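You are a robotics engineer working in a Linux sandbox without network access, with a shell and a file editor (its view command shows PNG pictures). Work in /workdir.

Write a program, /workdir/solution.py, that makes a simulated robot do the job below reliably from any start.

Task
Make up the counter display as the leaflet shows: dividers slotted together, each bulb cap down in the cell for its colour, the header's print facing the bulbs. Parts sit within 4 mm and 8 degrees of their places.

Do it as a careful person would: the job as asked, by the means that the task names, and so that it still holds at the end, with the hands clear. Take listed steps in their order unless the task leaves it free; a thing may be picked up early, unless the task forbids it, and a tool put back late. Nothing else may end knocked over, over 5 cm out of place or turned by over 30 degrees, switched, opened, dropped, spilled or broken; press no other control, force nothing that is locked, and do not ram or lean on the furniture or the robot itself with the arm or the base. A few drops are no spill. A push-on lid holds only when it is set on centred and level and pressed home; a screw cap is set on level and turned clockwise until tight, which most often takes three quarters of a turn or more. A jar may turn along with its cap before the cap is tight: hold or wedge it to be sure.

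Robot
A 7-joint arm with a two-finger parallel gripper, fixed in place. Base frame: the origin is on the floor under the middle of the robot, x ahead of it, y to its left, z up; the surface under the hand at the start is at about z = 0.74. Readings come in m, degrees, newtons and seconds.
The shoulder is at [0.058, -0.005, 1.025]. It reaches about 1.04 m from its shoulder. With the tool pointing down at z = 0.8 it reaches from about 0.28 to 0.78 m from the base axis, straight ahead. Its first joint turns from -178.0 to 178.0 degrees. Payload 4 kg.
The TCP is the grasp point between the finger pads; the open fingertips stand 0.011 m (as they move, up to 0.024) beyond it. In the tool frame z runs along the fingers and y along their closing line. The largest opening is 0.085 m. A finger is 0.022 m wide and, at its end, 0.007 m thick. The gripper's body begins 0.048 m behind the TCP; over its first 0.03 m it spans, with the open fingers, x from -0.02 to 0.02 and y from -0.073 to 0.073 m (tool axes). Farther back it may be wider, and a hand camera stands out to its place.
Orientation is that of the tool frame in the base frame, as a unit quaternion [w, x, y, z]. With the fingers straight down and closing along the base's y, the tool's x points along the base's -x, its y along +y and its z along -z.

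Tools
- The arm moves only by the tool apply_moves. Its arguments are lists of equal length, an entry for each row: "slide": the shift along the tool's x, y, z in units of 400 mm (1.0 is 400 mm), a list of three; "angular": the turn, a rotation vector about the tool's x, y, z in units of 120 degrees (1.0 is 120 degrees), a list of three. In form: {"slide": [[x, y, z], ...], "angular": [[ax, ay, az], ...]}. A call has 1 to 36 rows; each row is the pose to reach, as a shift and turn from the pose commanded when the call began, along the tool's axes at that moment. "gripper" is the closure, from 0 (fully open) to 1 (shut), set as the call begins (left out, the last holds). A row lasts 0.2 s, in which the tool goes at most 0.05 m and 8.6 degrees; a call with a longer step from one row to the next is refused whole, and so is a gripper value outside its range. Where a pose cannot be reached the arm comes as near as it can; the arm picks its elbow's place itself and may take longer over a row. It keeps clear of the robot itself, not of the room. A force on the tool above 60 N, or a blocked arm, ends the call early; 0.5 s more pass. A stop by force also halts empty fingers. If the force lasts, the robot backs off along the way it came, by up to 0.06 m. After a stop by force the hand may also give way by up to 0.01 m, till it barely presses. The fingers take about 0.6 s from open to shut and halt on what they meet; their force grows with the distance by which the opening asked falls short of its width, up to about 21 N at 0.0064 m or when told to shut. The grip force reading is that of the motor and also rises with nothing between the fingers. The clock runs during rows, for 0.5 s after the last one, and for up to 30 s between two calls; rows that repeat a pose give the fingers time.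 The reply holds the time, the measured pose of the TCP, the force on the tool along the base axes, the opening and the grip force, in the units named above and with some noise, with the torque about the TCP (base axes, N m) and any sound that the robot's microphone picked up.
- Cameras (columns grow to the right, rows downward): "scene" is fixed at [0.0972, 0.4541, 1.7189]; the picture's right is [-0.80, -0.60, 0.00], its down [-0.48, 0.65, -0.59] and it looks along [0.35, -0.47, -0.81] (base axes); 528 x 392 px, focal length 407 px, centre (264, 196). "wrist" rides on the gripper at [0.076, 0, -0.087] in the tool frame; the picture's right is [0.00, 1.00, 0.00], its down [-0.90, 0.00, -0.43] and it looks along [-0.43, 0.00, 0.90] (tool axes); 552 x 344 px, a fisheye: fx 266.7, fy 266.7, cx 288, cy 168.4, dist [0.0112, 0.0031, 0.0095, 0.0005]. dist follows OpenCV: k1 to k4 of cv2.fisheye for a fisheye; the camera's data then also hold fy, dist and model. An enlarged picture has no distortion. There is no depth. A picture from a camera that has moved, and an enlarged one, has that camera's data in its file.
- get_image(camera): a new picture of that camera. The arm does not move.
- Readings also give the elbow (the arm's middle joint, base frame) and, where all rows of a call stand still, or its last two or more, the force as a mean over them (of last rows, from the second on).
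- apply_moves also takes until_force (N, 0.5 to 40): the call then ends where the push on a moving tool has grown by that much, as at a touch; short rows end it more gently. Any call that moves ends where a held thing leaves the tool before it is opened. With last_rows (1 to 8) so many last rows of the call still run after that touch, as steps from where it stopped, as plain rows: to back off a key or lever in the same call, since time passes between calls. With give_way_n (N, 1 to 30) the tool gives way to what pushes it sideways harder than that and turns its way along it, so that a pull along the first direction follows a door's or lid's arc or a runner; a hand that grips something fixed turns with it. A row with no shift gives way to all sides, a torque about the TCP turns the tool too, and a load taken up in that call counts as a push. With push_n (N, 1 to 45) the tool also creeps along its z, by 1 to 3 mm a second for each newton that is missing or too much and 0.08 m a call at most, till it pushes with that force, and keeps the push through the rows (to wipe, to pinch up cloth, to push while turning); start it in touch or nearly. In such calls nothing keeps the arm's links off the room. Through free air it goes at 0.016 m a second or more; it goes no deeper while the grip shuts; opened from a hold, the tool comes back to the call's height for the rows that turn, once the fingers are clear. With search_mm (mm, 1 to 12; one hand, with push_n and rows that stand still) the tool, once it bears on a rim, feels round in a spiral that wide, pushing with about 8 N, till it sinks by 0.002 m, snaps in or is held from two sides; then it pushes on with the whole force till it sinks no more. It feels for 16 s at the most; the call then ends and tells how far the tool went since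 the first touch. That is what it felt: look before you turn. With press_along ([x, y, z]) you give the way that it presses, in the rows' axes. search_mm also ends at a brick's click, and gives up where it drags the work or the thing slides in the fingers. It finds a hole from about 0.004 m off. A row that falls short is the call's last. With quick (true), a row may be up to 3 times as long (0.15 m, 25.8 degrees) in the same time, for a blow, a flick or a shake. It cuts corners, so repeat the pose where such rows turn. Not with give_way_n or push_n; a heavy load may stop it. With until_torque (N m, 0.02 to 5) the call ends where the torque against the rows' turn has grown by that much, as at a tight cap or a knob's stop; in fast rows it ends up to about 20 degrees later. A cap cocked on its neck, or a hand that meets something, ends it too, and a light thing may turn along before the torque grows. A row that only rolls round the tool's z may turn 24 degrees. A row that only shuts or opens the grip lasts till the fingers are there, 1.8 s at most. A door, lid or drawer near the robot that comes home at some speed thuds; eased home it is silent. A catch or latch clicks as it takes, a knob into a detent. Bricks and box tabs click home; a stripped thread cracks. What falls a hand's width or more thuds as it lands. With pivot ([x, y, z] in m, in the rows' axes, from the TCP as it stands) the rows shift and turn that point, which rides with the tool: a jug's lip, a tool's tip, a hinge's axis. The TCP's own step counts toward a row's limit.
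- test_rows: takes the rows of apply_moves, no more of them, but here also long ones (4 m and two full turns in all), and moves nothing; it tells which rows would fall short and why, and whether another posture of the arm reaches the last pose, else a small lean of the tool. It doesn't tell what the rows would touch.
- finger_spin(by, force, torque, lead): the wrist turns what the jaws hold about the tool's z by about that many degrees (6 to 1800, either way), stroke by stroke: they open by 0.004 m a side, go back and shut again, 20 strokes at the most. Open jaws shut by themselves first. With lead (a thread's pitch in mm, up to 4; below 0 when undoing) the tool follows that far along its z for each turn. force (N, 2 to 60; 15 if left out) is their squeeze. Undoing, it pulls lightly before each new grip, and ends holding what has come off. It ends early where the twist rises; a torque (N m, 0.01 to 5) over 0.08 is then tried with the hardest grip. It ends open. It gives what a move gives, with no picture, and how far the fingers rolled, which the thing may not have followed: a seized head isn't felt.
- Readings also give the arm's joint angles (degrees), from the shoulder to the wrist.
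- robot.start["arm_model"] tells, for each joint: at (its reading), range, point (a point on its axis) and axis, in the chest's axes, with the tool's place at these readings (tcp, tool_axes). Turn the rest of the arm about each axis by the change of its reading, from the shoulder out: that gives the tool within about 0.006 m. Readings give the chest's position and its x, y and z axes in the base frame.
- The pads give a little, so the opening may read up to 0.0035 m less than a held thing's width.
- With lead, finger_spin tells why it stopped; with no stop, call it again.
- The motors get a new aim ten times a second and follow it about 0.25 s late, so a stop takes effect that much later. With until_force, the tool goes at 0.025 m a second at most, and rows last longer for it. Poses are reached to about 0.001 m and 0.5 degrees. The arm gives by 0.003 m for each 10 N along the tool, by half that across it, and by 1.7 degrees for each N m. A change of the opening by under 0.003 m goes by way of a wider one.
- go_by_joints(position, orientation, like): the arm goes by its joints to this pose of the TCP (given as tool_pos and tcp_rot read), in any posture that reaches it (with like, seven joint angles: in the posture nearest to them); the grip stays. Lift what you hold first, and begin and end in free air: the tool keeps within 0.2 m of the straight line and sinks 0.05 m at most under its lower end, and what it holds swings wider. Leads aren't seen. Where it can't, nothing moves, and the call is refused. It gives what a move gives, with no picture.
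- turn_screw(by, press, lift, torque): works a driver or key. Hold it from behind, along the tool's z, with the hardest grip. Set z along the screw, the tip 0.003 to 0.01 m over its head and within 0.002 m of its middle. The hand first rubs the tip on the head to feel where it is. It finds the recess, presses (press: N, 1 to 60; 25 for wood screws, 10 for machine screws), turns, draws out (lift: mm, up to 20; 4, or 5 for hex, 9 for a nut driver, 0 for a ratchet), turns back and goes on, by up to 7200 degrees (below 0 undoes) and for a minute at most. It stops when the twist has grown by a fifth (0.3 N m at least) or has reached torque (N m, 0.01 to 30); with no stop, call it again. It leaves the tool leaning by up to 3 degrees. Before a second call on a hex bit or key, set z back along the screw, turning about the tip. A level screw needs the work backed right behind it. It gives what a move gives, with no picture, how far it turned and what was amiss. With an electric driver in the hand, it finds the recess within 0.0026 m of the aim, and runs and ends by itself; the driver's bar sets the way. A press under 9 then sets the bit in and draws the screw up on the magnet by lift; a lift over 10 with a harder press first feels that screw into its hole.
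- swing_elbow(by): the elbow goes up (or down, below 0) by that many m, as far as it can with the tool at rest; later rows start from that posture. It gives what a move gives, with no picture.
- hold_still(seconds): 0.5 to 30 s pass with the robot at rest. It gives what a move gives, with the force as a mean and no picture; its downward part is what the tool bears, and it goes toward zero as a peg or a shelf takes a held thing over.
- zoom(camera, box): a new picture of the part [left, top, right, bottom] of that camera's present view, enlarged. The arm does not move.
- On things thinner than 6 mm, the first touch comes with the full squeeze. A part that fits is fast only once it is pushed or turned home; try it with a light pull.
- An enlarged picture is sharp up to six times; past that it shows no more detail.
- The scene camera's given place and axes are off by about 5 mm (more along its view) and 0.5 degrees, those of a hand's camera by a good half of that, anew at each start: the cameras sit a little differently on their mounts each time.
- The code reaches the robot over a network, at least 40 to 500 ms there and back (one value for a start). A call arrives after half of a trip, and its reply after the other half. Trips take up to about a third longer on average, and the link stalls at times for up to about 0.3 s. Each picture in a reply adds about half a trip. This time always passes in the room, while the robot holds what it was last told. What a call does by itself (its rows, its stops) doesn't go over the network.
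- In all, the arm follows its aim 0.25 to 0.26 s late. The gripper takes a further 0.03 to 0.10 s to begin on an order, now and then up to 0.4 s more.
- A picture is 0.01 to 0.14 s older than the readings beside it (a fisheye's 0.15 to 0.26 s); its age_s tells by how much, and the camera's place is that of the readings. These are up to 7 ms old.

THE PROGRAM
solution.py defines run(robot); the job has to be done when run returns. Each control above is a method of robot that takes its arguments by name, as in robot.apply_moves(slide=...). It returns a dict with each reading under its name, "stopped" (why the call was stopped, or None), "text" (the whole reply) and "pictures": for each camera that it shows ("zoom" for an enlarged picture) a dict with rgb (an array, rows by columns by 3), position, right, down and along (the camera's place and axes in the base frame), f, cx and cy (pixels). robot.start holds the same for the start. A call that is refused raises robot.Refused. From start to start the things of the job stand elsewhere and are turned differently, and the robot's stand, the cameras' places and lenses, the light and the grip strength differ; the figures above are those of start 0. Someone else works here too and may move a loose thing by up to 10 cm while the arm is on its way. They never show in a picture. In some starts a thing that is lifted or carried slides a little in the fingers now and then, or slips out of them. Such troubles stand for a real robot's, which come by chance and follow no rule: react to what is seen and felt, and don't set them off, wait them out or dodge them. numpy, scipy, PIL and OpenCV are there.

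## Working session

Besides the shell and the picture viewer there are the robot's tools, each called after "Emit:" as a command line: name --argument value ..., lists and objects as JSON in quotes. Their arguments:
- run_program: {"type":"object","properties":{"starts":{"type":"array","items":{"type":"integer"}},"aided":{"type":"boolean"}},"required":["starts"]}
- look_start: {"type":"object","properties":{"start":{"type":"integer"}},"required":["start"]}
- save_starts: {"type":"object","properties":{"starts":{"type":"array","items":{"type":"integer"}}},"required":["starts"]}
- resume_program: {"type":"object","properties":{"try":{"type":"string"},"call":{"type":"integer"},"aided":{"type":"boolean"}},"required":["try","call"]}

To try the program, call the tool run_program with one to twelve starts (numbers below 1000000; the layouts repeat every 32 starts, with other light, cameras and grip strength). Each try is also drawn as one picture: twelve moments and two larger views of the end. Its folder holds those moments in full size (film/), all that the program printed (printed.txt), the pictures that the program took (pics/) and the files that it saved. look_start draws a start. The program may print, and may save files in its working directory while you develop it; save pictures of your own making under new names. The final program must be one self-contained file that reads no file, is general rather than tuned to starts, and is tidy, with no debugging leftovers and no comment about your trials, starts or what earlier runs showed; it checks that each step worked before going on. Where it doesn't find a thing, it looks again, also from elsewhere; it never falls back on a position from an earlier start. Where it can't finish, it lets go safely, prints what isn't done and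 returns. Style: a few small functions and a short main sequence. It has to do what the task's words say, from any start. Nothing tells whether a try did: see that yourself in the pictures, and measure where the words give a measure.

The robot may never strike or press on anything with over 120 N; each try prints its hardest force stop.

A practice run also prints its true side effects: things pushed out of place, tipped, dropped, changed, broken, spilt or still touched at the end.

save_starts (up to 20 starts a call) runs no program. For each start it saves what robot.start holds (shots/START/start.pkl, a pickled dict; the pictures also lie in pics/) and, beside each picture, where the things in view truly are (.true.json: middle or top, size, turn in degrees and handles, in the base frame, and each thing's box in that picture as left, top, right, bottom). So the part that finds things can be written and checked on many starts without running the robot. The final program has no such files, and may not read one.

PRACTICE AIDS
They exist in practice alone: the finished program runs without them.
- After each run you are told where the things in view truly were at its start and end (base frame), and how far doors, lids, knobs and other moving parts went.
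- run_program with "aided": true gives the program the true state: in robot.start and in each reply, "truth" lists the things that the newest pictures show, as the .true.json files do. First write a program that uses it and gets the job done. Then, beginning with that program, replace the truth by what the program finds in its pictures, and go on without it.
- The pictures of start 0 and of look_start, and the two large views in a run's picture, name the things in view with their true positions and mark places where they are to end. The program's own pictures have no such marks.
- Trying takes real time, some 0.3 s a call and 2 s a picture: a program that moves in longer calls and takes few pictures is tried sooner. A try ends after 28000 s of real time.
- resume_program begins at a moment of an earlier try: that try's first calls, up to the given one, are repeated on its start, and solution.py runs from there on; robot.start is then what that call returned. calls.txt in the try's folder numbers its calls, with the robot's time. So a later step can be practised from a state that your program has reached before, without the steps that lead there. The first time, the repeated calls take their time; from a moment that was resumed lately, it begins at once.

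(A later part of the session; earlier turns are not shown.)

```bash
cd /workdir; cat src/c_arm.py src/d_find.py
```

```text
# ---------------------------------------------------------------- the arm

SHOULDER, UPPER_ARM, FOREARM, HAND = np.array([0.06, 0.0, 1.025]), 0.4208, 0.3143, 0.3096
DOWN = turn(Y, 180)
OPEN, CRUISE = 0.085, TABLE + 0.23
HOVER = TABLE + 0.088  # a carried thing waits with its lowest point at this height
CAMERA, CAMERA_LEAN, SIGHT = np.array([0.0762, 0.0, -0.0865]), 25.5, unit(np.array([-0.2, 0.0, 1.0]))
FINGER_ROW = 205  # the hand's pictures are free of the fingers above this row


def tips(opening):
    """How far the fingertips stand beyond the TCP."""
    return np.sqrt(0.0575 ** 2 - (opening / 2 - 0.0057) ** 2) - 0.033


def hand_outline(opening):
    """Points on the gripper, the wrist and the cameras, in the tool frame."""
    end, side = tips(opening), opening / 2
    heights = [-0.24, -0.11, -0.088, -0.064, end - 0.050, end - 0.033, end]
    depths = [0.042, 0.042, 0.036, 0.020, 0.018, 0.011, 0.011]
    widths = [0.042, 0.042, 0.060, 0.064 + side / 5, side + 0.032, side + 0.013, side + 0.007]
    sections = [box(0.058, 0.102, -0.024, 0.024, z) for z in (-0.08, -0.10, -0.12)]
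    sections += [box(-0.058, 0.0, -0.025, 0.025, z) for z in (-0.09, -0.125)]
    sections += [box(0.0, 0.078, -0.047, 0.047, z) for z in (-0.14, -0.17)]
    for z in np.r_[heights, np.arange(-0.22, end, 0.012)]:
        x, y = np.interp(z, heights, depths), np.interp(z, heights, widths)
        sections.append(box(-x, x, -y, y, z))
    return np.concatenate(sections + [strokes(section, 4)[:, 0] for section in sections])


def twist(pose):
    """The last joint's turn from its stop (0 to 360) with the elbow up, or None if the pose is out of reach."""
    wrist = pose[:3, 3] - HAND * pose[:3, 2] - SHOULDER
    span = norm(wrist)
    if not 0.27 < span < 0.726:
        return None
    along = (UPPER_ARM ** 2 - FOREARM ** 2 + span ** 2) / (2 * span)
    elbow = along * unit(wrist) + np.sqrt(UPPER_ARM ** 2 - along ** 2) * unit(UP - wrist * wrist[2] / span ** 2)
    forearm = unit(wrist - elbow) @ pose[:3, :3]
    return bearing(-forearm) % 360 if -0.40 < forearm[2] < 0.985 else None


def strain(pose):
    """A cost for being near the last joint's stop; infinite out of reach."""
    angle = twist(pose)
    return np.inf if angle is None else 3 * max(0.0, 18 - abs(wrap(angle)))


def polar(pose, angle):
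    """The pose as azimuth, radius, height, yaw and lean; the yaw is counted on for the given twist."""
    offset, z = pose[:3, 3] - SHOULDER, pose[:3, 2]
    lean = unit(np.cross(z, UP)) * np.degrees(np.arccos(np.clip(-z[2], -1, 1)))
    yaw, azimuth = bearing((turn(-lean) @ pose @ DOWN)[:3, 0]), bearing(offset)
    return np.array([azimuth, norm(offset[:2]), pose[2, 3], azimuth + angle + wrap(yaw - azimuth - angle), *lean])


def from_polar(azimuth, radius, height, yaw, *lean):
    x, y, _ = SHOULDER + radius * turn(UP, azimuth)[:3, 0]
    return shift(x, y, height) @ turn(lean) @ turn(UP, yaw) @ DOWN


def viewpoint(target, distance, angle, slant=0):
    """A tool pose with about the given twist and outward lean whose camera sees the target past the fingers."""
    for lean in sorted(range(-30, 70, 5), key=lambda lean: abs(lean - slant)):
        pose = (shift(*target) @ turn(UP, bearing(target - SHOULDER)) @ turn(Y, -lean) @ turn(UP, angle) @ DOWN
                @ shift(*-(CAMERA + distance * SIGHT)))
        if twist(pose) is not None:
            return pose
    raise Unfinished("a place to be looked at is out of reach")


class Arm:
    """Keeps track of the commanded pose, on which all rows build, and of the latest readings."""

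    def __init__(self, robot):
        self.robot, self.mount = robot, np.zeros(6)
        self.keep_off, self.load = [], np.zeros((0, 3))
        self._read(robot.start)
        self.pose = self.measured

    def _read(self, reply):
        self.measured = shift(*reply["tool_pos"])
        self.measured[:3, :3] = Rotation.from_quat(np.roll(reply["tcp_rot"], -1)).as_matrix()
        self.opening, self.joints = reply["gripper_width"], reply["joint angles"]
        return reply

    def look(self):
        """A picture from the hand, with the tool's pose at that moment."""
        view = View(self.robot.get_image(camera="wrist")["pictures"]["wrist"], self.mount)
        camera = shift(*view.picture["position"])
        camera[:3, :3] = np.transpose([view.picture[key] for key in ("right", "down", "along")])
        view.tool = camera @ inv(shift(*CAMERA) @ turn(Y, -CAMERA_LEAN) @ turn(UP, 90))
        self.pose = between(self.pose, view.tool, 0.6)
        return view

    def holds(self):
        return self.opening > 0.0012

    def follow(self, path, **options):
        """Runs through the poses, one a row. False if the arm stopped short."""
        while path:
            steps = itertools.takewhile(lambda step: norm(turn_of(step)) < 135, inv(self.pose) @ path[:36])
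            slides, turns = zip(*[(list(step[:3, 3] / 0.4), list(turn_of(step) / 120)) for step in steps])
            reply = self._read(self.robot.apply_moves(slide=list(slides), angular=list(turns), **options))
            self.pose, path = path[len(slides) - 1], path[len(slides):]
            if reply["stopped"] or apart(self.pose, self.measured) > 0.008:
                self.pose = self.measured
                return False
        return True

    def glide(self, way, pace=0.046, **options):
        """Follows a finely given way from the present pose at an even pace, easing in and out."""
        way = [self.pose] + way
        steps = [inv(a) @ b for a, b in zip(way, way[1:])]
        effort = np.cumsum([0] + [max(norm(s[:3, 3]) / pace, norm(turn_of(s)) / 7.8, 1e-6) for s in steps])
        rows = np.r_[0.5, np.ones(int(effort[-1])), 0.5, 0.1, 0.0]
        marks = np.interp(np.cumsum(rows) / rows.sum() * effort[-1], effort, np.arange(len(way)))
        before = np.minimum(marks.astype(int), len(way) - 2)
        return self.follow([between(way[i], way[i + 1], mark - i) for i, mark in zip(before, marks)], **options)

    def line(self, goal, pace=0.03, **options):
        return self.glide([goal], pace, **options)

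    def feel(self, goal, force=4.0):
        """Goes slowly in a straight line. False if it met something on the way."""
        count = int(apart(self.pose, goal) / 0.005) + 1
        return self.follow([between(self.pose, goal, (i + 1) / count) for i in range(count)], until_force=force)

    def travel(self, goal, opening=None):
        """Goes up, round the base and down to the goal, drawing in where the way is blocked or out of reach."""
        start, end = polar(self.pose, self.joints[6] + 180), polar(goal, twist(goal) or 180)
        outline = np.r_[hand_outline(self.opening), self.load]
        height = max(min(start[2], end[2]), CRUISE, HOVER + 0.02 + outline[:, 2].max())
        corners = [start, end]
        if max(norm((goal - self.pose)[:2, 3]) / 0.03, abs(end[3] - start[3]) / 15, norm((end - start)[4:]) / 10) > 1:
            corners[1:1] = [np.r_[c[:2], max(c[2], height), c[3:]] for c in corners]
        way = []
        for a, b in zip(corners, corners[1:]):
            for place in np.linspace(a, b, 21)[1:]:
                while place[1] > 0.45 and (twist(from_polar(*place)) is None or
                                           clearance(placed(from_polar(*place), outline), self.keep_off) < 0.012):
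                    place[1] -= 0.004
                way.append(from_polar(*place))
        return self.glide(way + [goal], **({} if opening is None else {"gripper": 1 - opening / OPEN}))

    def trim(self, goal):
        """Takes out what the arm is still off from the goal."""
        for _ in range(3):
            points = np.r_[self.load, [np.zeros(3)]]
            if norm((placed(self.measured, points) - placed(goal, points))[:, :2], axis=1).max() < 0.0005:
                return
            self.follow([self.pose @ inv(self.measured) @ goal] * 2)

    def grip(self, opening):
        self.follow([self.pose], gripper=1 - opening / OPEN)
        return self.opening


# ---------------------------------------------------------------- finding things

TRAY_HOLES = np.concatenate([strokes((cell + ring(HOLE_RADIUS / np.cos(np.pi / 12), 12) + FLOOR * UP)[::-1], 1)
                             for cell in CELLS])
TRAY_RIM = strokes(box(-TRAY_SIDE, TRAY_SIDE, TRAY_FRONT, TRAY_BACK, RIM), 24)
TRAY_RIM[48:72, :, 2] = BACK_RIM
LIMB = 0.7  # pixels by which a globe's shaded rim makes it look smaller


def search_tray(view, centre, half, yaws, step):
    pale, face = view.pale(), box(-0.124, 0.124, -0.093, 0.093)
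    holes = (pale, FLOOR, face, [face], [cell + ring(HOLE_RADIUS, 12) for cell in CELLS])
    outside = (pale, RIM, box(-0.145, 0.145, -0.114, 0.114), [box(-0.131, 0.131, -0.1, 0.1)], [])
    return search(view, [holes, holes, outside], centre, half, yaws, step)


def search_rack(view, slots, centre, half, yaws, step):
    """Finds the rack by the dividers that are still in the given slots."""
    strips = [box(-CARD_SIZE[RACK_SLOTS[y]][0] / 2, CARD_SIZE[RACK_SLOTS[y]][0] / 2, y - 0.004, y + 0.004)
              for y in slots]
    extent = box(-0.14, 0.14, min(slots) - 0.025, max(slots) + 0.025)
    return search(view, [(view.tan(), RACK_FOOT + 0.022, extent, strips, [])], centre, half, yaws, step)


def search_header(view, centre, yaws):
    """Finds the rack by the header's white top edge."""
    y = max(RACK_SLOTS)
    edge = (view.pale(), RACK_FOOT + CARD_SIZE["header"][2], box(-0.135, 0.135, -0.008, 0.008),
            [box(-0.122, 0.122, -0.001, 0.001)], [])
    return [(score, pose @ shift(y=-y)) for score, pose in search(view, [edge], centre, 0.13, yaws, 0.0015)]


def fit_tray(views, tray, mount, slack=0.0, reaches=(6, 3, 2)):
    """Refines the tray's pose and, given slack, the camera's mount. The pose is None unless the holes and
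    each wall's rim were found where the pictures should show them."""
    def model(x):
        outline = placed(tray @ standing(*x[:3]), np.r_[TRAY_RIM, TRAY_HOLES])
        return [view.remount(mount + x[3:]).pixels(outline) for view in views]

    spread = np.r_[0.01, 0.01, 5, np.repeat([0.004, 0.4], 3) * slack]
    x, found = fit([view.pale() * view.uncovered() for view in views], model, spread, reaches)
    shown = np.array([np.isfinite(sample(view.uncovered(), marks)).all(1) & view.shows(marks[:, 0])
                      for view, marks in zip(views, model(x))])
    parts = zip(*(np.split(flags, [24, 48, 72, 96], 1) for flags in (found.reshape(shown.shape), shown)))
    parts = [(hits[seen].sum(), seen.sum()) for hits, seen in parts]
    trace('   tray fit', x[:3], [(int(a), int(b)) for a, b in parts]) #DEV
    sure = sum(hits for hits, _ in parts) > 30 and all(hits > 0.4 * seen - 3 for hits, seen in parts)
    return tray @ standing(*x[:3]) if sure else None, mount + x[3:]


def fit_card(view, kind, card, spread):
    """Refines a card's place and yaw by its top edge and its ends; None if the edge is not there."""
    length, thickness, height = CARD_SIZE[kind]
    eye = placed(inv(card), view.origin)
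    sides = strokes(box(-length / 2, length / 2, -thickness / 2, thickness / 2), 40).reshape(4, 40, 2, 3)
    outline = [sides[i] for i, sign in ((0, -1), (2, 1)) if kind == "header" or sign * eye[1] < 0.012]
    for end, sign in ((sides[1], 1), (sides[3], -1)):
        drop = CHAMFER if sign * eye[0] < length / 2 else height - CHAMFER
        outline.append(end[14:26:2] - drop * UP)
    outline = np.concatenate(outline)
    image = view.rgb @ np.float32((1, 0, 0) if kind == "header" else (1, 0, -1))
    image[FINGER_ROW:] = np.nan
    x, found = fit([image], lambda x: [view.pixels(placed(card @ standing(*x), outline))], np.array(spread), (9, 5, 2))
    pixels = view.pixels(placed(card @ standing(*x), outline[:, 0]))
    shown = view.shows(pixels) & (pixels[:, 1] < FINGER_ROW - 5)
    trace('   card fit', x, found[:-12].sum(), shown[:-12].sum(), found[-12:].astype(int), shown[-12:].astype(int)) #DEV
    return card @ standing(*x) if found.sum() > max(8, 0.55 * shown.sum()) else None


def read_plan(view):
    """The colours of the leaflet's plan, row by row from the back, and the leaflet's pose; None if not seen."""
    colours, spots = [], []
    for colour, hue in HUES.items():
        mask = view.tinted(*hue, 0.35, 0.3).astype(np.uint8)
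        _, _, stats, centres = cv2.connectedComponentsWithStats(mask, connectivity=4)
        for (_, _, width, height, area), centre in zip(stats[1:], centres[1:]):
            if 20 < area < 900 and area > 0.55 * width * height:
                colours.append(colour)
                spots.append(centre)
    spots = np.reshape(spots, (-1, 2))
    plan = placed(shift(z=PLAN_HEIGHT) @ turn(X, 90 - LEAFLET_LEAN), np.array(CELLS) / CELL * PLAN_PITCH)
    for left, right in itertools.permutations(view.at_height(spots, plan[0, 2]), 2):
        leaflet = standing(*(left + right)[:2] / 2, bearing(right - left)) @ shift(y=-plan[0, 1])
        if abs(norm(right - left) - 3 * PLAN_PITCH) < 0.005 and placed(inv(leaflet), SHOULDER)[1] < 0:
            expected = view.pixels(placed(leaflet, plan))
            misses = norm(expected[:, None] - spots, axis=-1)
            reading = [colours[i] for i in misses.argmin(1)]
            if misses.min(1).max() < 0.22 * norm(expected[1] - expected[0]):
                return reading, leaflet
    return None


def fit_globe(view, colour, centre, spread=(0.01, 0.01, 0.03)):
    """Refines a globe's place by its outline. Also tells which share of the outline was found."""
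    def model(x):
        sight = centre + x - view.origin
        right = unit(np.cross(view.axes[1], sight))
        radius = GLOBE - LIMB * norm(sight) / view.picture["f"]
        circle = strokes(ring(radius, 48), 1) @ np.array([right, np.cross(right, unit(sight)), sight])
        return [view.pixels(view.origin + circle + sight * np.sqrt(1 - (GLOBE / norm(sight)) ** 2))]

    size = GLOBE / norm(centre - view.origin) * view.picture["f"]
    x, found = fit([view.rgb @ np.float32(CONTRASTS[colour])], model, np.array(spread), (size / 2.5, size / 6, 2))
    return centre + x, found.mean()


def spot_bulbs(view):
    """The bulbs that a picture from the hand shows, as (colour, middle of the globe)."""
    step, bulbs = 0.003, []
    for colour, hue in HUES.items():
        plan, places = view.from_above(view.tinted(*hue), view.origin, 0.45, TABLE + 0.04, step)
        inner, outer = (cv2.GaussianBlur(plan, (0, 0), sigma / step) for sigma in (0.013, 0.035))
        score = inner - outer
        for place in places[(score > 0.2) & (score == cv2.dilate(score, np.ones((11, 11))))]:
            centre, found = fit_globe(view, colour, place)
            if found > 0.6 and 0.01 < centre[2] - TABLE < 0.085 and all(norm(centre - c) > GLOBE for _, c in bulbs):
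                bulbs.append((colour, centre))
    return bulbs
```

```bash
cd /workdir; cat src/e_job.py src/f_put.py src/g_cards.py src/h_bulbs.py src/z_main.py
```

```text
# ---------------------------------------------------------------- what is known of the bench

class Bench:
    """Where the things stand, as last seen."""

    def __init__(self, arm):
        self.arm = arm
        self.tray = self.rack = self.leaflet = self.plan = None
        self.slots, self.loose, self.seated = list(RACK_SLOTS), [], []

    def card(self, slot):
        return self.rack @ shift(0, slot, RACK_FOOT + CARD_SIZE[RACK_SLOTS[slot]][2])

    def obstacles(self, slots, with_tray):
        """What the hand must keep off, each with a margin."""
        solids = [solid(shift(z=TABLE), (-2, -2, -1), (2, 2, 0.002))] + self.arm.keep_off
        solids += [card_solid(RACK_SLOTS[slot], self.card(slot), 0.005) for slot in slots]
        solids += [solid(shift(*centre), (0, 0, -STEM), (0, 0, 0), GLOBE + 0.004) for _, centre in self.loose]
        solids += [(self.tray @ pose, half, rounding) for pose, half, rounding in self.seated]
        if with_tray:
            solids += [solid(self.tray, (-TRAY_SIDE, TRAY_FRONT, 0), (TRAY_SIDE, TRAY_BACK, RIM), 0.003),
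                       solid(self.tray, (-TRAY_SIDE, HEADER_SLOT, 0), (TRAY_SIDE, TRAY_BACK, BACK_RIM), 0.003)]
        return solids

    def note_bulbs(self, view):
        """Updates the loose bulbs: those that the view shows, and those that it should show but does not."""
        seen = [(colour, centre) for colour, centre in spot_bulbs(view)
                if np.abs(placed(inv(self.tray), centre)[:2] / (TRAY_SIDE, TRAY_BACK)).max() > 1]
        kept = []
        for colour, centre in self.loose:
            pixel, sight = view.pixels(centre), unit(centre - view.origin)
            again = any(colour == c and norm(np.cross(sight, other - view.origin)) < GLOBE for c, other in seen)
            gone = view.shows(pixel, 5) and sample(view.tinted(160, 12), pixel[None, None])[0, 0] > 0.5
            if not again and not gone:
                kept.append((colour, centre))
        self.loose = kept + [(colour, at_rest(view, centre)) for colour, centre in seen]


def card_solid(kind, card, margin):
    length, thickness, height = CARD_SIZE[kind]
    return solid(card, (-length / 2, -thickness / 2, -height), (length / 2, thickness / 2, 0), margin)


def at_rest(view, centre):
    """Moves a globe along its line of sight to the height of a standing or a lying bulb, if it is near that."""
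    z = min((TABLE + STEM + 0.001, TABLE + GLOBE), key=lambda z: abs(z - centre[2]))
    return view.at_height(view.pixels(centre), z) if abs(z - centre[2]) < 0.02 else centre


def crowding(points, solids):
    """A cost for coming too near the obstacles."""
    gap = clearance(points, solids)
    return np.inf if gap < -0.004 else 8000 * max(0.0, 0.002 - gap)


def look_at(arm, target, distance, angle=None, slant=0):
    """A picture of the target from above; unless told otherwise, the wrist turns as little as it can."""
    arm.travel(viewpoint(target, distance, np.clip(arm.joints[6] + 180, 30, 330) if angle is None else angle, slant))
    return arm.look()


def survey(bench):
    """Finds the rack and the tray, and from the tray's look how the hand's camera sits on its mount."""
    arm, scene = bench.arm, View(bench.arm.robot.start["pictures"]["scene"])
    bench.rack = search_rack(scene, bench.slots[:-1], (0.35, 0.15), 0.7, np.arange(0, 360, 4), 0.004)[0][1]
    guesses = [pose for _, pose in search_tray(scene, (0.35, 0.15), 0.6, np.arange(0, 180, 4), 0.004)[:2]]
    for guess in sorted(guesses, key=lambda pose: norm((pose - bench.rack)[:2, 3])):
        view = look_at(arm, placed(guess, FLOOR * UP), 0.33)
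        for _, pose in search_tray(view, guess[:2, 3], 0.15, np.arange(0, 180, 3), 0.003):
            for flip in (0, 180):
                bench.tray, _ = fit_tray([view], pose @ turn(UP, flip), arm.mount, 1.0)
                if bench.tray is not None and calibrate(bench):
                    return
    raise Unfinished("the tray was not found")


def calibrate(bench):
    arm, middle = bench.arm, placed(bench.tray, FLOOR * UP)
    aside = turn(UP, bearing(middle - SHOULDER))[:3, 1]
    shots = [(315, 0.30, 0.0, 18), (225, 0.26, 0.06, 0), (135, 0.28, -0.06, -10), (45, 0.30, 0.0, 18)]
    views = [look_at(arm, middle + off * aside, distance, angle, slant)
             for angle, distance, off, slant in (shots if arm.joints[6] > 0 else shots[::-1])]
    tray, mount = fit_tray(views, bench.tray, arm.mount, 1.0, (9, 4, 2, 2))
    if tray is not None:
        bench.tray, arm.mount = tray, mount
        trace('TRAY', tray[:2, 3], bearing(tray[:, 0]), mount) #DEV
        for view in views:
            bench.note_bulbs(view)
    return tray is not None


def find_tray(bench):
    """Looks for the tray from above, around where it last stood."""
    for distance, angle in ((0.34, None), (0.40, 90), (0.40, 270)):
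        view = look_at(bench.arm, placed(bench.tray, FLOOR * UP), distance, angle)
        tray, _ = fit_tray([view], bench.tray, bench.arm.mount)
        yaws = bearing(bench.tray[:, 0]) + np.arange(-45, 46, 2)
        for _, guess in search_tray(view, bench.tray[:2, 3], 0.14, yaws, 0.003) if tray is None else []:
            tray = fit_tray([view], guess, bench.arm.mount)[0] if tray is None else tray
        if tray is not None:
            bench.tray = tray
            return
    raise Unfinished("the tray was not found again")


def read_leaflet(bench):
    """Reads the plan of colours, looking beyond the tray in one direction after another."""
    offset = placed(bench.tray, FLOOR * UP) - SHOULDER
    for azimuth, slant in itertools.product((-12, -28, 5, 25), (25, 15)):
        target = SHOULDER + placed(turn(UP, azimuth), offset + 0.2 * unit(offset * [1, 1, 0]))
        found = read_plan(look_at(bench.arm, target, 0.38 - slant / 800, 25 if bench.arm.joints[6] < 0 else 335, slant))
        if found:
            bench.plan, leaflet = found
            face = leaflet @ shift(z=PLAN_HEIGHT) @ turn(X, -LEAFLET_LEAN)
            bench.arm.keep_off = [solid(face, (-0.342, 0, -0.045), (0.078, 0.15, 0.257), 0.008)]
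            trace('PLAN', ''.join(c[0] for c in bench.plan)) #DEV
            return
    raise Unfinished("the leaflet's plan was not found")


def find_bulbs(bench, wanted):
    """Looks over the table on the side away from the rack until the wanted colours are all known."""
    start = bearing(bench.tray[:3, 3] - SHOULDER)
    way = np.sign(wrap(start - bearing(bench.rack[:3, 3] - SHOULDER)))
    for azimuth, angle in itertools.chain(itertools.product((35, 65, 10), (None,)),
                                          itertools.product((80, 55, 30, 5, -20, -45), (90,))):
        known = [colour for colour, _ in bench.loose]
        if all(known.count(colour) >= wanted.count(colour) for colour in wanted):
            return
        target = SHOULDER + placed(turn(UP, start + way * azimuth), (0.52, 0, TABLE + STEM - SHOULDER[2]))
        bench.note_bulbs(look_at(bench.arm, target, 0.36, angle or (90 if bench.arm.joints[6] < 0 else 270)))
        trace('BULBS', [(c[0], p.round(3).tolist()) for c, p in bench.loose]) #DEV


# ---------------------------------------------------------------- putting a thing into the tray

def put(bench, seat, held, outline, entry, measure, overhang=0.0):
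    """Sets the thing in the hand down at its seat in the tray's frame. held is its pose in the tool frame,
    measure(view, pose) refines its pose, entry is how far above its seat it may first touch.
    True once it is down, with the hand still shut."""
    arm = bench.arm
    rise = HOVER - placed(seat, outline)[:, 2].min()
    for attempt in range(5):
        arm.load = placed(held, outline)
        down = bench.tray @ seat @ inv(held)
        if not arm.travel(shift(*rise * UP + overhang * unit(down[:3, 0] * [1, 1, 0])) @ down) and not arm.holds():
            return False
        view = arm.look()
        tray, seen = fit_tray([view], bench.tray, arm.mount)[0], measure(view, view.tool @ held)
        trace('   held', None if seen is None else (inv(held) @ inv(view.tool) @ seen)[:3, 3], 'tray', None if tray is None else (inv(bench.tray) @ tray)[:2, 3]) #DEV
        DEV.held(view.tool, held, seen) #DEV
        if tray is None:
            find_tray(bench)
            continue
        bench.tray, held = tray, held if seen is None else inv(view.tool) @ seen
        down = bench.tray @ seat @ inv(held)
        if overhang:
            arm.line(shift(z=rise) @ down)
        if arm.feel(shift(z=entry + 0.004) @ down):
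            arm.trim(shift(z=entry + 0.004) @ down)
            arm.feel(shift(z=-entry - 0.007) @ arm.pose)
        trace('   short of seat', arm.measured[2, 3] - down[2, 3]) #DEV
        if arm.measured[2, 3] - down[2, 3] < 0.005:
            return arm.holds()
        arm.line(shift(z=0.015) @ arm.pose)
    return False


def let_go(arm, width):
    """Opens a little and draws the fingers out."""
    arm.grip(width)
    arm.load = np.zeros((0, 3))
    arm.line(shift(z=0.02) @ arm.pose @ shift(z=-0.03))


# ---------------------------------------------------------------- dividers and header

CARD_GAP = 0.019
GRIP_OFFSETS = {"long divider": np.arange(-0.091, 0.1, 0.013), "short divider": (-0.062, -0.014, 0, 0.014, 0.062),
                "header": np.arange(-0.108, 0.11, 0.012)}


def card_outline(kind):
    length, _, height = CARD_SIZE[kind]
    return strokes(box(-length / 2, length / 2, -height, 0), 8)[:, 0] @ turn(X, 90)[:3, :3].T


def plan_card_grip(bench, slot, seat):
    """Chooses how to hold a card: (tool in the card's frame, the hand's lean across the card at the rack).
    The lean keeps the hand off the header or brings the card within reach; the card follows it once lifted."""
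    kind, card = RACK_SLOTS[slot], bench.card(slot)
    length, _, height = CARD_SIZE[kind]
    depth, hinge, most = (0.014, 0.007, 18) if kind == "header" else (0.011, 0.016, 30)
    at_rack = bench.obstacles([other for other in bench.slots if other != slot], True)
    at_tray = bench.obstacles([other for other in bench.slots if other != slot], False)
    hand, rise = hand_outline(CARD_GAP), HOVER - seat[2, 3] + height

    def poses(offset, side, pitch, roll, flip):
        grip = shift(offset, 0, -depth) @ turn(Y, pitch) @ turn(UP, side) @ DOWN @ shift(z=-tips(0))
        return grip, shift(z=-hinge) @ turn(X, roll) @ shift(z=hinge), seat @ turn(UP, flip)

    def surcharge(option):
        grip, lean, place = poses(*option)
        pick, down = card @ lean @ grip, bench.tray @ place
        cost = max(strain(pick), strain(pick @ shift(z=-0.045)), strain(shift(z=0.03) @ pick))
        cost += max(strain(down @ grip), strain(shift(z=rise) @ down @ grip))
        if cost == np.inf:
            return cost
        end = max(placed(inv(grip), [length / 2 * X, -length / 2 * X]), key=lambda point: point[0])
        slant = np.degrees(np.arctan2(CAMERA[0] - end[0], end[2] - CAMERA[2]))
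        cost += 0.3 * abs(slant - 3) if -6 < slant < 25 else 25
        cost += abs(twist(pick) - twist(down @ grip)) / 60 + crowding(placed(down @ grip, hand), at_tray)
        swung = placed(shift(z=0.03) @ card @ lean, card_outline(kind))
        return cost + crowding(np.r_[placed(pick, hand), placed(pick @ shift(z=-0.045), hand), swung], at_rack)

    options = itertools.product(GRIP_OFFSETS[kind], (0, 180), range(-35, 36, 5), range(-most, most + 1, 3),
                                (0,) if kind == "header" else (0, 180))
    best = cheapest([(60 * abs(o[0]) + 0.7 * abs(o[2]) + 0.6 * abs(o[3]), o) for o in options], surcharge)
    trace('GRIP', kind, best, best and surcharge(best)) #DEV
    if best is None:
        raise Unfinished(f"a {kind} is out of reach")
    return poses(*best)


def find_card(bench, slot, angle):
    """Looks for the rack from above and takes its pose from the card in the slot."""
    kind, dividers = RACK_SLOTS[slot], bench.slots[:-1]
    for distance, turned in ((0.27, angle), (0.36, angle), (0.36, 360 - angle)):
        ahead = bench.card(slot) @ shift(y=-0.03 if kind == "header" else 0)
        view = look_at(bench.arm, ahead[:3, 3], distance, turned)
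        yaws = bearing(bench.rack[:, 0]) + np.arange(-40, 41, 2)
        guesses = (search_rack(view, dividers, bench.rack[:2, 3], 0.14, yaws, 0.002) if dividers
                   else search_header(view, ahead[:2, 3], yaws))
        for score, rack in guesses[:1]:
            card = fit_card(view, kind, rack @ inv(bench.rack) @ bench.card(slot), (0.01, 0.01, 3))
            trace('   rack', score) #DEV
            if card is not None:
                bench.rack = card @ inv(bench.card(slot)) @ bench.rack
                return
    raise Unfinished(f"a {kind} was not found")


def take_card(bench, slot, seat):
    """Lifts the card out of the rack. Returns its pose in the tool frame, or None."""
    arm, kind = bench.arm, RACK_SLOTS[slot]
    grip, lean, place = plan_card_grip(bench, slot, seat)
    expected = bench.rack
    find_card(bench, slot, np.clip(twist(bench.card(slot) @ lean @ grip), 25, 335))
    if apart(expected, bench.rack) > 0.003:
        grip, lean, place = plan_card_grip(bench, slot, seat)
    arm.travel(bench.card(slot) @ lean @ grip @ shift(z=-0.045), CARD_GAP)
    card = fit_card(arm.look(), kind, bench.card(slot), (0.002, 0.005, 2))
    DEV.card(card, kind) #DEV
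    if card is None:
        return None
    if arm.feel(card @ lean @ grip) and 0.001 < arm.grip(0) < 0.009:
        if arm.line(shift(z=0.03) @ arm.pose, 0.008) and arm.holds():
            return inv(grip), place
    let_go(arm, CARD_GAP)
    return None


def set_card(bench, slot, seat):
    """Takes the card from its slot in the rack to its seat in the tray."""
    kind = RACK_SLOTS[slot]
    entry = {"long divider": RIM - FLOOR, "short divider": CARD_SIZE[kind][2], "header": BACK_RIM - SEAT}[kind]
    for attempt in range(4):
        taken = take_card(bench, slot, seat)
        if taken is None:
            continue
        held, place = taken
        if put(bench, place, held, card_outline(kind), entry,
               lambda view, card: fit_card(view, kind, card, (0.004, 0.001, 0.5)), 0.03 * (kind == "header")):
            let_go(bench.arm, 0.013)
            bench.slots.remove(slot)
            bench.seated.append(card_solid(kind, seat, 0.0))
            return
        raise Unfinished(f"a {kind} would not go in")
    raise Unfinished(f"a {kind} could not be taken")


# ---------------------------------------------------------------- bulbs

BULB_GAP, BULB_DEPTH = 0.07, 0.008
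BULB_OUTLINE = np.r_[ring(GLOBE, 8), ring(CAP_RADIUS, 4) - STEM * UP]


def plan_bulb_grip(bench, bulb, cell):
    """Chooses how to hold a bulb: (tool pose at the bulb, the bulb's pose in the tool frame, its seat)."""
    others = [entry for entry in bench.loose if norm(entry[1] - bulb[:3, 3]) > GLOBE]
    loose, bench.loose = bench.loose, others
    at_bulb, at_tray = bench.obstacles(bench.slots, True), bench.obstacles(bench.slots, False)
    bench.loose = loose
    wide, narrow, now = hand_outline(BULB_GAP), hand_outline(2 * GLOBE + 0.005), bench.arm.joints[6] + 180

    def poses(yaw, pitch, corner):
        grip = turn(Y, pitch) @ DOWN @ shift(z=BULB_DEPTH - tips(2 * GLOBE))
        return bulb @ turn(UP, yaw) @ grip, inv(grip), shift(*cell + (SEAT + STEM) * UP) @ turn(UP, corner)

    def surcharge(option):
        pick, held, seat = poses(*option)
        down = bench.tray @ seat @ inv(held)
        cost = max(strain(pick), strain(pick @ shift(z=-0.06)), strain(shift(z=0.03) @ pick))
        cost += max(strain(down), strain(shift(z=HOVER - SEAT) @ down))
        if cost == np.inf:
            return cost
        cost += (abs(twist(pick) - now) + abs(twist(pick) - twist(down))) / 30
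        return cost + crowding(placed(pick, wide), at_bulb) + crowding(placed(shift(z=0.005) @ down, narrow), at_tray)

    options = itertools.product(range(0, 360, 15), range(-40, 41, 8), (45, 135, 225, 315))
    best = cheapest([(abs(option[1]), option) for option in options], surcharge)
    trace('GRIP bulb', best, best and surcharge(best)) #DEV
    return best and poses(*best)


def measure_bulb(view, colour, bulb):
    centre, found = fit_globe(view, colour, bulb[:3, 3], (0.003, 0.003, 0.003))
    trace('   globe', found) #DEV
    return shift(*centre - bulb[:3, 3]) @ bulb if found > 0.25 else None


def take_bulb(bench, colour, cell):
    """Lifts a bulb of the colour. Returns its pose in the tool frame and its seat, or None."""
    arm = bench.arm
    find_bulbs(bench, [colour])
    choices = [centre for c, centre in bench.loose if c == colour]
    if not choices:
        raise Unfinished(f"no {colour} bulb was found")
    centre = min(choices, key=lambda centre: norm((centre - bench.tray[:3, 3])[:2]) - 20 * centre[2])
    plan = plan_bulb_grip(bench, shift(*centre), cell)
    if plan is None:
        raise Unfinished(f"a {colour} bulb is out of reach")
    pick, held, seat = plan
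    bench.note_bulbs(look_at(arm, centre, 0.26, np.clip(twist(pick), 25, 335)))
    seen = min((c for k, c in bench.loose if k == colour), key=lambda c: norm(c - centre), default=None)
    if seen is None or norm(seen - centre) > 0.02:
        return None
    pick = shift(*seen - centre) @ pick
    arm.travel(pick @ shift(z=-0.06), BULB_GAP)
    view = arm.look()
    centre, found = fit_globe(view, colour, seen)
    DEV.bulb(centre, seen, found) #DEV
    if found < 0.6:
        return None
    centre = at_rest(view, centre)
    if arm.feel(shift(*centre - seen) @ pick) and 0.038 < arm.grip(0) < 0.05:
        bench.loose = [entry for entry in bench.loose if norm(entry[1] - centre) > GLOBE]
        if arm.line(shift(z=0.03) @ arm.pose, 0.012) and arm.holds():
            return held, seat
    let_go(arm, BULB_GAP)
    return None


def set_bulb(bench, colour, cell):
    for attempt in range(5):
        taken = take_bulb(bench, colour, cell)
        if taken is None:
            continue
        held, seat = taken
        if put(bench, seat, held, BULB_OUTLINE, FLOOR - SEAT, lambda view, bulb: measure_bulb(view, colour, bulb)):
            let_go(bench.arm, 2 * GLOBE + 0.005)
            bench.seated.append(solid(seat, (0, 0, -STEM), (0, 0, 0), GLOBE))
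            return
        raise Unfinished(f"a {colour} bulb would not go in")
    raise Unfinished(f"a {colour} bulb could not be taken")


# ---------------------------------------------------------------- the job

def make_up_display(bench):
    survey(bench)
    read_leaflet(bench)
    top = FLOOR + CARD_SIZE["long divider"][2]
    for slot, y in ((0.042, CELL / 2), (0.084, -CELL / 2)):
        set_card(bench, slot, shift(0, y, top))
    for slot, x in ((0.0, -CELL), (-0.042, 0), (-0.084, CELL)):
        set_card(bench, slot, shift(x, 0, top) @ turn(UP, 90))
    find_bulbs(bench, bench.plan)
    for colour, cell in zip(bench.plan, CELLS):
        set_bulb(bench, colour, cell)
    set_card(bench, max(RACK_SLOTS), shift(0, HEADER_SLOT, SEAT + CARD_SIZE["header"][2]))


def run(robot):
    bench = Bench(Arm(robot))
    try:
        make_up_display(bench)
    except Unfinished as trouble:
        print("Not finished:", trouble)
```

```bash
cd /workdir; cat build.py dev/wrap.py dev/lib.py dev/mock.py; nproc
```

```text
import sys; sys.path.insert(0,'/workdir/dev')
from lib import source
if len(sys.argv)>1 and sys.argv[1]=='final':
    t=source()
else:
    t=source(True)+(open(sys.argv[1]).read() if len(sys.argv)>1 else '')
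    t+='''

import sys; sys.path.insert(0,'/workdir/dev')
import wrap as DEV
trace=DEV.trace
_run=run
def run(robot):
    import traceback,time
    t0=time.time()
    try: _run(DEV.Rec(robot))
    except Exception: traceback.print_exc(file=sys.stdout)
    print('calls',DEV.REC.n,'real s',round(time.time()-t0))
'''
compile(t,'solution.py','exec'); open('/workdir/solution.py','w').write(t); print(len(t.splitlines()),'lines')
import cv2,pickle,sys,time,numpy as np
np.set_printoptions(precision=4,suppress=True,linewidth=200)
LOG=None; REC=None
def trace(*a):
    global LOG
    if LOG is None: LOG=open('log.txt','w')
    print(*a,file=LOG,flush=True)
def truth(name=''):
    return [t for t in (REC.truth if REC else []) if name in t['name']]
class Rec:
    def __init__(s,robot):
        global REC; REC=s
        s._r=robot; s.start=robot.start; s.Refused=robot.Refused; s.n=0; s.f=open('rec.pkl','wb'); s._save('start',{},robot.start); s.truth=robot.start.get('truth',[]); s.t0=time.time()
    def _save(s,name,kw,r):
        q={k:v for k,v in r.items() if k!='pictures'}; q['pictures']={c:{k:(v if k!='rgb' else cv2.imencode('.png',v)[1]) for k,v in p.items()} for c,p in r.get('pictures',{}).items()}
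        pickle.dump((s.n,name,kw,q),s.f); s.f.flush()
    def __getattr__(s,name):
        f=getattr(s._r,name)
        def call(**kw):
            r=f(**kw); s.n+=1; s._save(name,kw,r)
            if r.get('truth'): s.truth=r['truth']
            extra=[x for x in r['text'].split('\n') if x.split(':')[0] not in ('clock','tool_pos','tcp_rot','force','torque','gripper_width','grip_force','joint angles','elbow','chest position','chest axes','mean force','truth') and 'joints allow' not in x and x.strip()]
            o={k:(round(v,3) if isinstance(v,float) else v) for k,v in kw.items() if k not in('slide','angular')}
            if 'slide' in kw: o['rows']=len(kw['slide'])
            trace(f"  #{s.n} {name} {o} t={r.get('clock')} p={r.get('tool_pos')} F={r.get('force')} T={r.get('torque')} w={r.get('gripper_width')} g={r.get('grip_force')} j={[round(x) for x in r.get('joint angles',[])]}",r.get('stopped') or '',' | '.join(extra)[:300])
            return r
        return call
def near(name,p):
    T=truth(name)
    return min(T,key=lambda t:np.linalg.norm(np.array(t['centre'])-p)) if T else None
def card(c,kind):
    if c is None: return
    h=0.075 if kind=='header' else 0.013; m=c[:3,3]-c[:3,2]*h; t=near(kind,m)
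    if t: trace('   TRUE card err mm',np.round((np.array(t['centre'])-m)@c[:3,:3]*1000,1),'yaw',round((t['yaw']-np.degrees(np.arctan2(c[1,0],c[0,0]))+90)%180-90,1),'tilt',t['tilt'])
def bulb(c,seen,found):
    t=near('bulb',c-[0,0,0.014])
    if t: g=np.array(t['centre'])+[0,0,0.014]; trace('   TRUE bulb err mm fit',np.round((g-c)*1000,1),'high',np.round((g-seen)*1000,1),'found',round(found,2),'tilt',t['tilt'])
def held(tool,h,seen):
    c=tool@h; t=near('',c[:3,3]-[0,0,0.014] if h[2,3]>-1 else 0)
    for name,dz in (('divider',0.013),('header',0.075),('bulb',0.014)):
        m=c[:3,3]-c[:3,2]*dz; t=near(name,m)
        if t and np.linalg.norm(np.array(t['centre'])-m)<0.02:
            trace('   TRUE held',name,'moved in hand mm (tool axes)',np.round((np.array(t['centre'])-m)@tool[:3,:3]*1000,1),'left after look',None if seen is None else np.round((np.array(t['centre'])-seen[:3,3]+seen[:3,2]*dz)@tool[:3,:3]*1000,1),'tilt',t['tilt'])
import sys,glob,json,types,time,pickle,re,os
sys.path.insert(0,'/workdir/dev')
import numpy as np, cv2
from base import load
from reach import truth
def source(dev=False):
    t=''.join(open(f).read() for f in sorted(glob.glob('/workdir/src/[a-z]_*.py')))
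    if not dev: return ''.join(l for l in t.splitlines(True) if '#DEV' not in l)
    return t
def module(dev=False):
    m=types.ModuleType('sol'); open('/tmp/sol_src.py','w').write(source(dev)); 
    if dev: m.trace=print; import wrap; m.DEV=wrap
    exec(compile(source(dev),'/tmp/sol_src.py','exec'),m.__dict__); return m
def shots(): return sorted(int(x.split('/')[-1]) for x in glob.glob('/workdir/shots/*'))
def record(run,start='*'):
    d=glob.glob(f'/workdir/runs/{run:03d}_start{start}')[0]; f=open(d+'/rec.pkl','rb'); out=[]
    while True:
        try: out.append(pickle.load(f))
        except EOFError: break
    for r in out:
        for p in r[3]['pictures'].values(): p['rgb']=cv2.imdecode(p['rgb'],1)
    return out
def pics(rec,cam='wrist'): return [(r[0],r[3]['pictures'][cam]) for r in rec[1:] if cam in r[3]['pictures']]
"""Plans offline on true layouts: reach, grips and travel paths, with a kinematic stand-in for the robot."""
from lib import *
from scipy.spatial.transform import Rotation as Rot
S=module(True); globals().update({k:v for k,v in vars(S).items() if not k.startswith('__') and k!='truth'})
class Fake:
    def __init__(s,start):
        s.start=start; s.P=shift(*start['tool_pos']); s.P[:3,:3]=Rot.from_quat(np.roll(start['tcp_rot'],-1)).as_matrix(); s.w=0.085; s.j=start['joint angles'][6]+180; s.bad=[]; s.rows=0
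    def apply_moves(s,slide,angular,gripper=None,**kw):
        assert len(slide)<=36; last=np.eye(4)
        if gripper is not None: assert 0<=gripper<=1; s.w=0.085*(1-gripper)
        for a,b in zip(slide,angular):
            T=shift(*np.array(a)*.4)@turn(b,120); d=inv(last)@T; last=T; s.rows+=1
            assert norm(d[:3,3])<=0.05 and norm(turn_of(d))<=8.6,(norm(d[:3,3]),norm(turn_of(d)))
            tw=twist(s.P@T)
            if tw is None: s.bad.append('reach')
            else:
                s.j+=wrap(tw-s.j)
                if not -12<s.j<372: s.bad.append('twist%d'%s.j)
        s.P=s.P@last
        return dict(tool_pos=s.P[:3,3],tcp_rot=np.roll(Rot.from_matrix(s.P[:3,:3]).as_quat(),1),gripper_width=s.w,stopped=None,**{'joint angles':[0]*6+[s.j-180]})
def bench_of(s):
    T=truth(s); f=Fake(pickle.load(open(f'/workdir/shots/{s}/start.pkl','rb'))); b=Bench(Arm(f))
    t=[t for t in T if 'tray' in t['name']][0]; h=[t for t in T if 'header' in t['name']][0]
    b.tray=standing(*t['centre'][:2],t['yaw'])@shift(0,-0.0039); b.rack=standing(*h['centre'][:2],h['yaw'])@shift(0,-0.125)
    b.loose=[(t['name'].split()[0],np.array(t['centre'])+[0,0,0.014]) for t in T if 'bulb' in t['name'] and t['tilt']<20]
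    return f,b
if __name__=='__main__':
  for s in map(int,sys.argv[1:]):
    f,b=bench_of(s); L=[]; S.trace=lambda *a:L.append(a); t0=time.time(); top=0.788
    for slot,seat in ((0.042,shift(0,.031,top)),(0.084,shift(0,-.031,top)),(0.0,shift(-CELL,0,top)@turn(UP,90)),(-.042,shift(0,0,top)@turn(UP,90)),(-.084,shift(CELL,0,top)@turn(UP,90)),(0.125,shift(0,HEADER_SLOT,0.894))):
        try: grip,lean,place=plan_card_grip(b,slot,seat)
        except Unfinished as e: print('  ',e); b.slots.remove(slot); continue
        pick=b.card(slot)@lean@grip; a=b.arm; a.load=np.zeros((0,3))
        a.travel(viewpoint(b.card(slot)[:3,3],0.27,np.clip(twist(pick),25,335))); a.travel(pick@shift(z=-.045),CARD_GAP); a.line(pick); a.line(shift(z=.03)@pick); a.load=placed(inv(grip),card_outline(RACK_SLOTS[slot])); a.travel(shift(z=0.07)@b.tray@place@grip)
        b.slots.remove(slot); b.seated.append(card_solid(RACK_SLOTS[slot],seat,0))
    print(s,' | '.join('none' if l[2] is None else '%d,%d,p%d,r%d:%d'%(l[2][0]*1000,l[2][1],l[2][2],l[2][3],l[3]) for l in L if l[0]=='GRIP'),sorted(set(f.bad))[:3],f.rows,'%.0fs'%(time.time()-t0))
2
```

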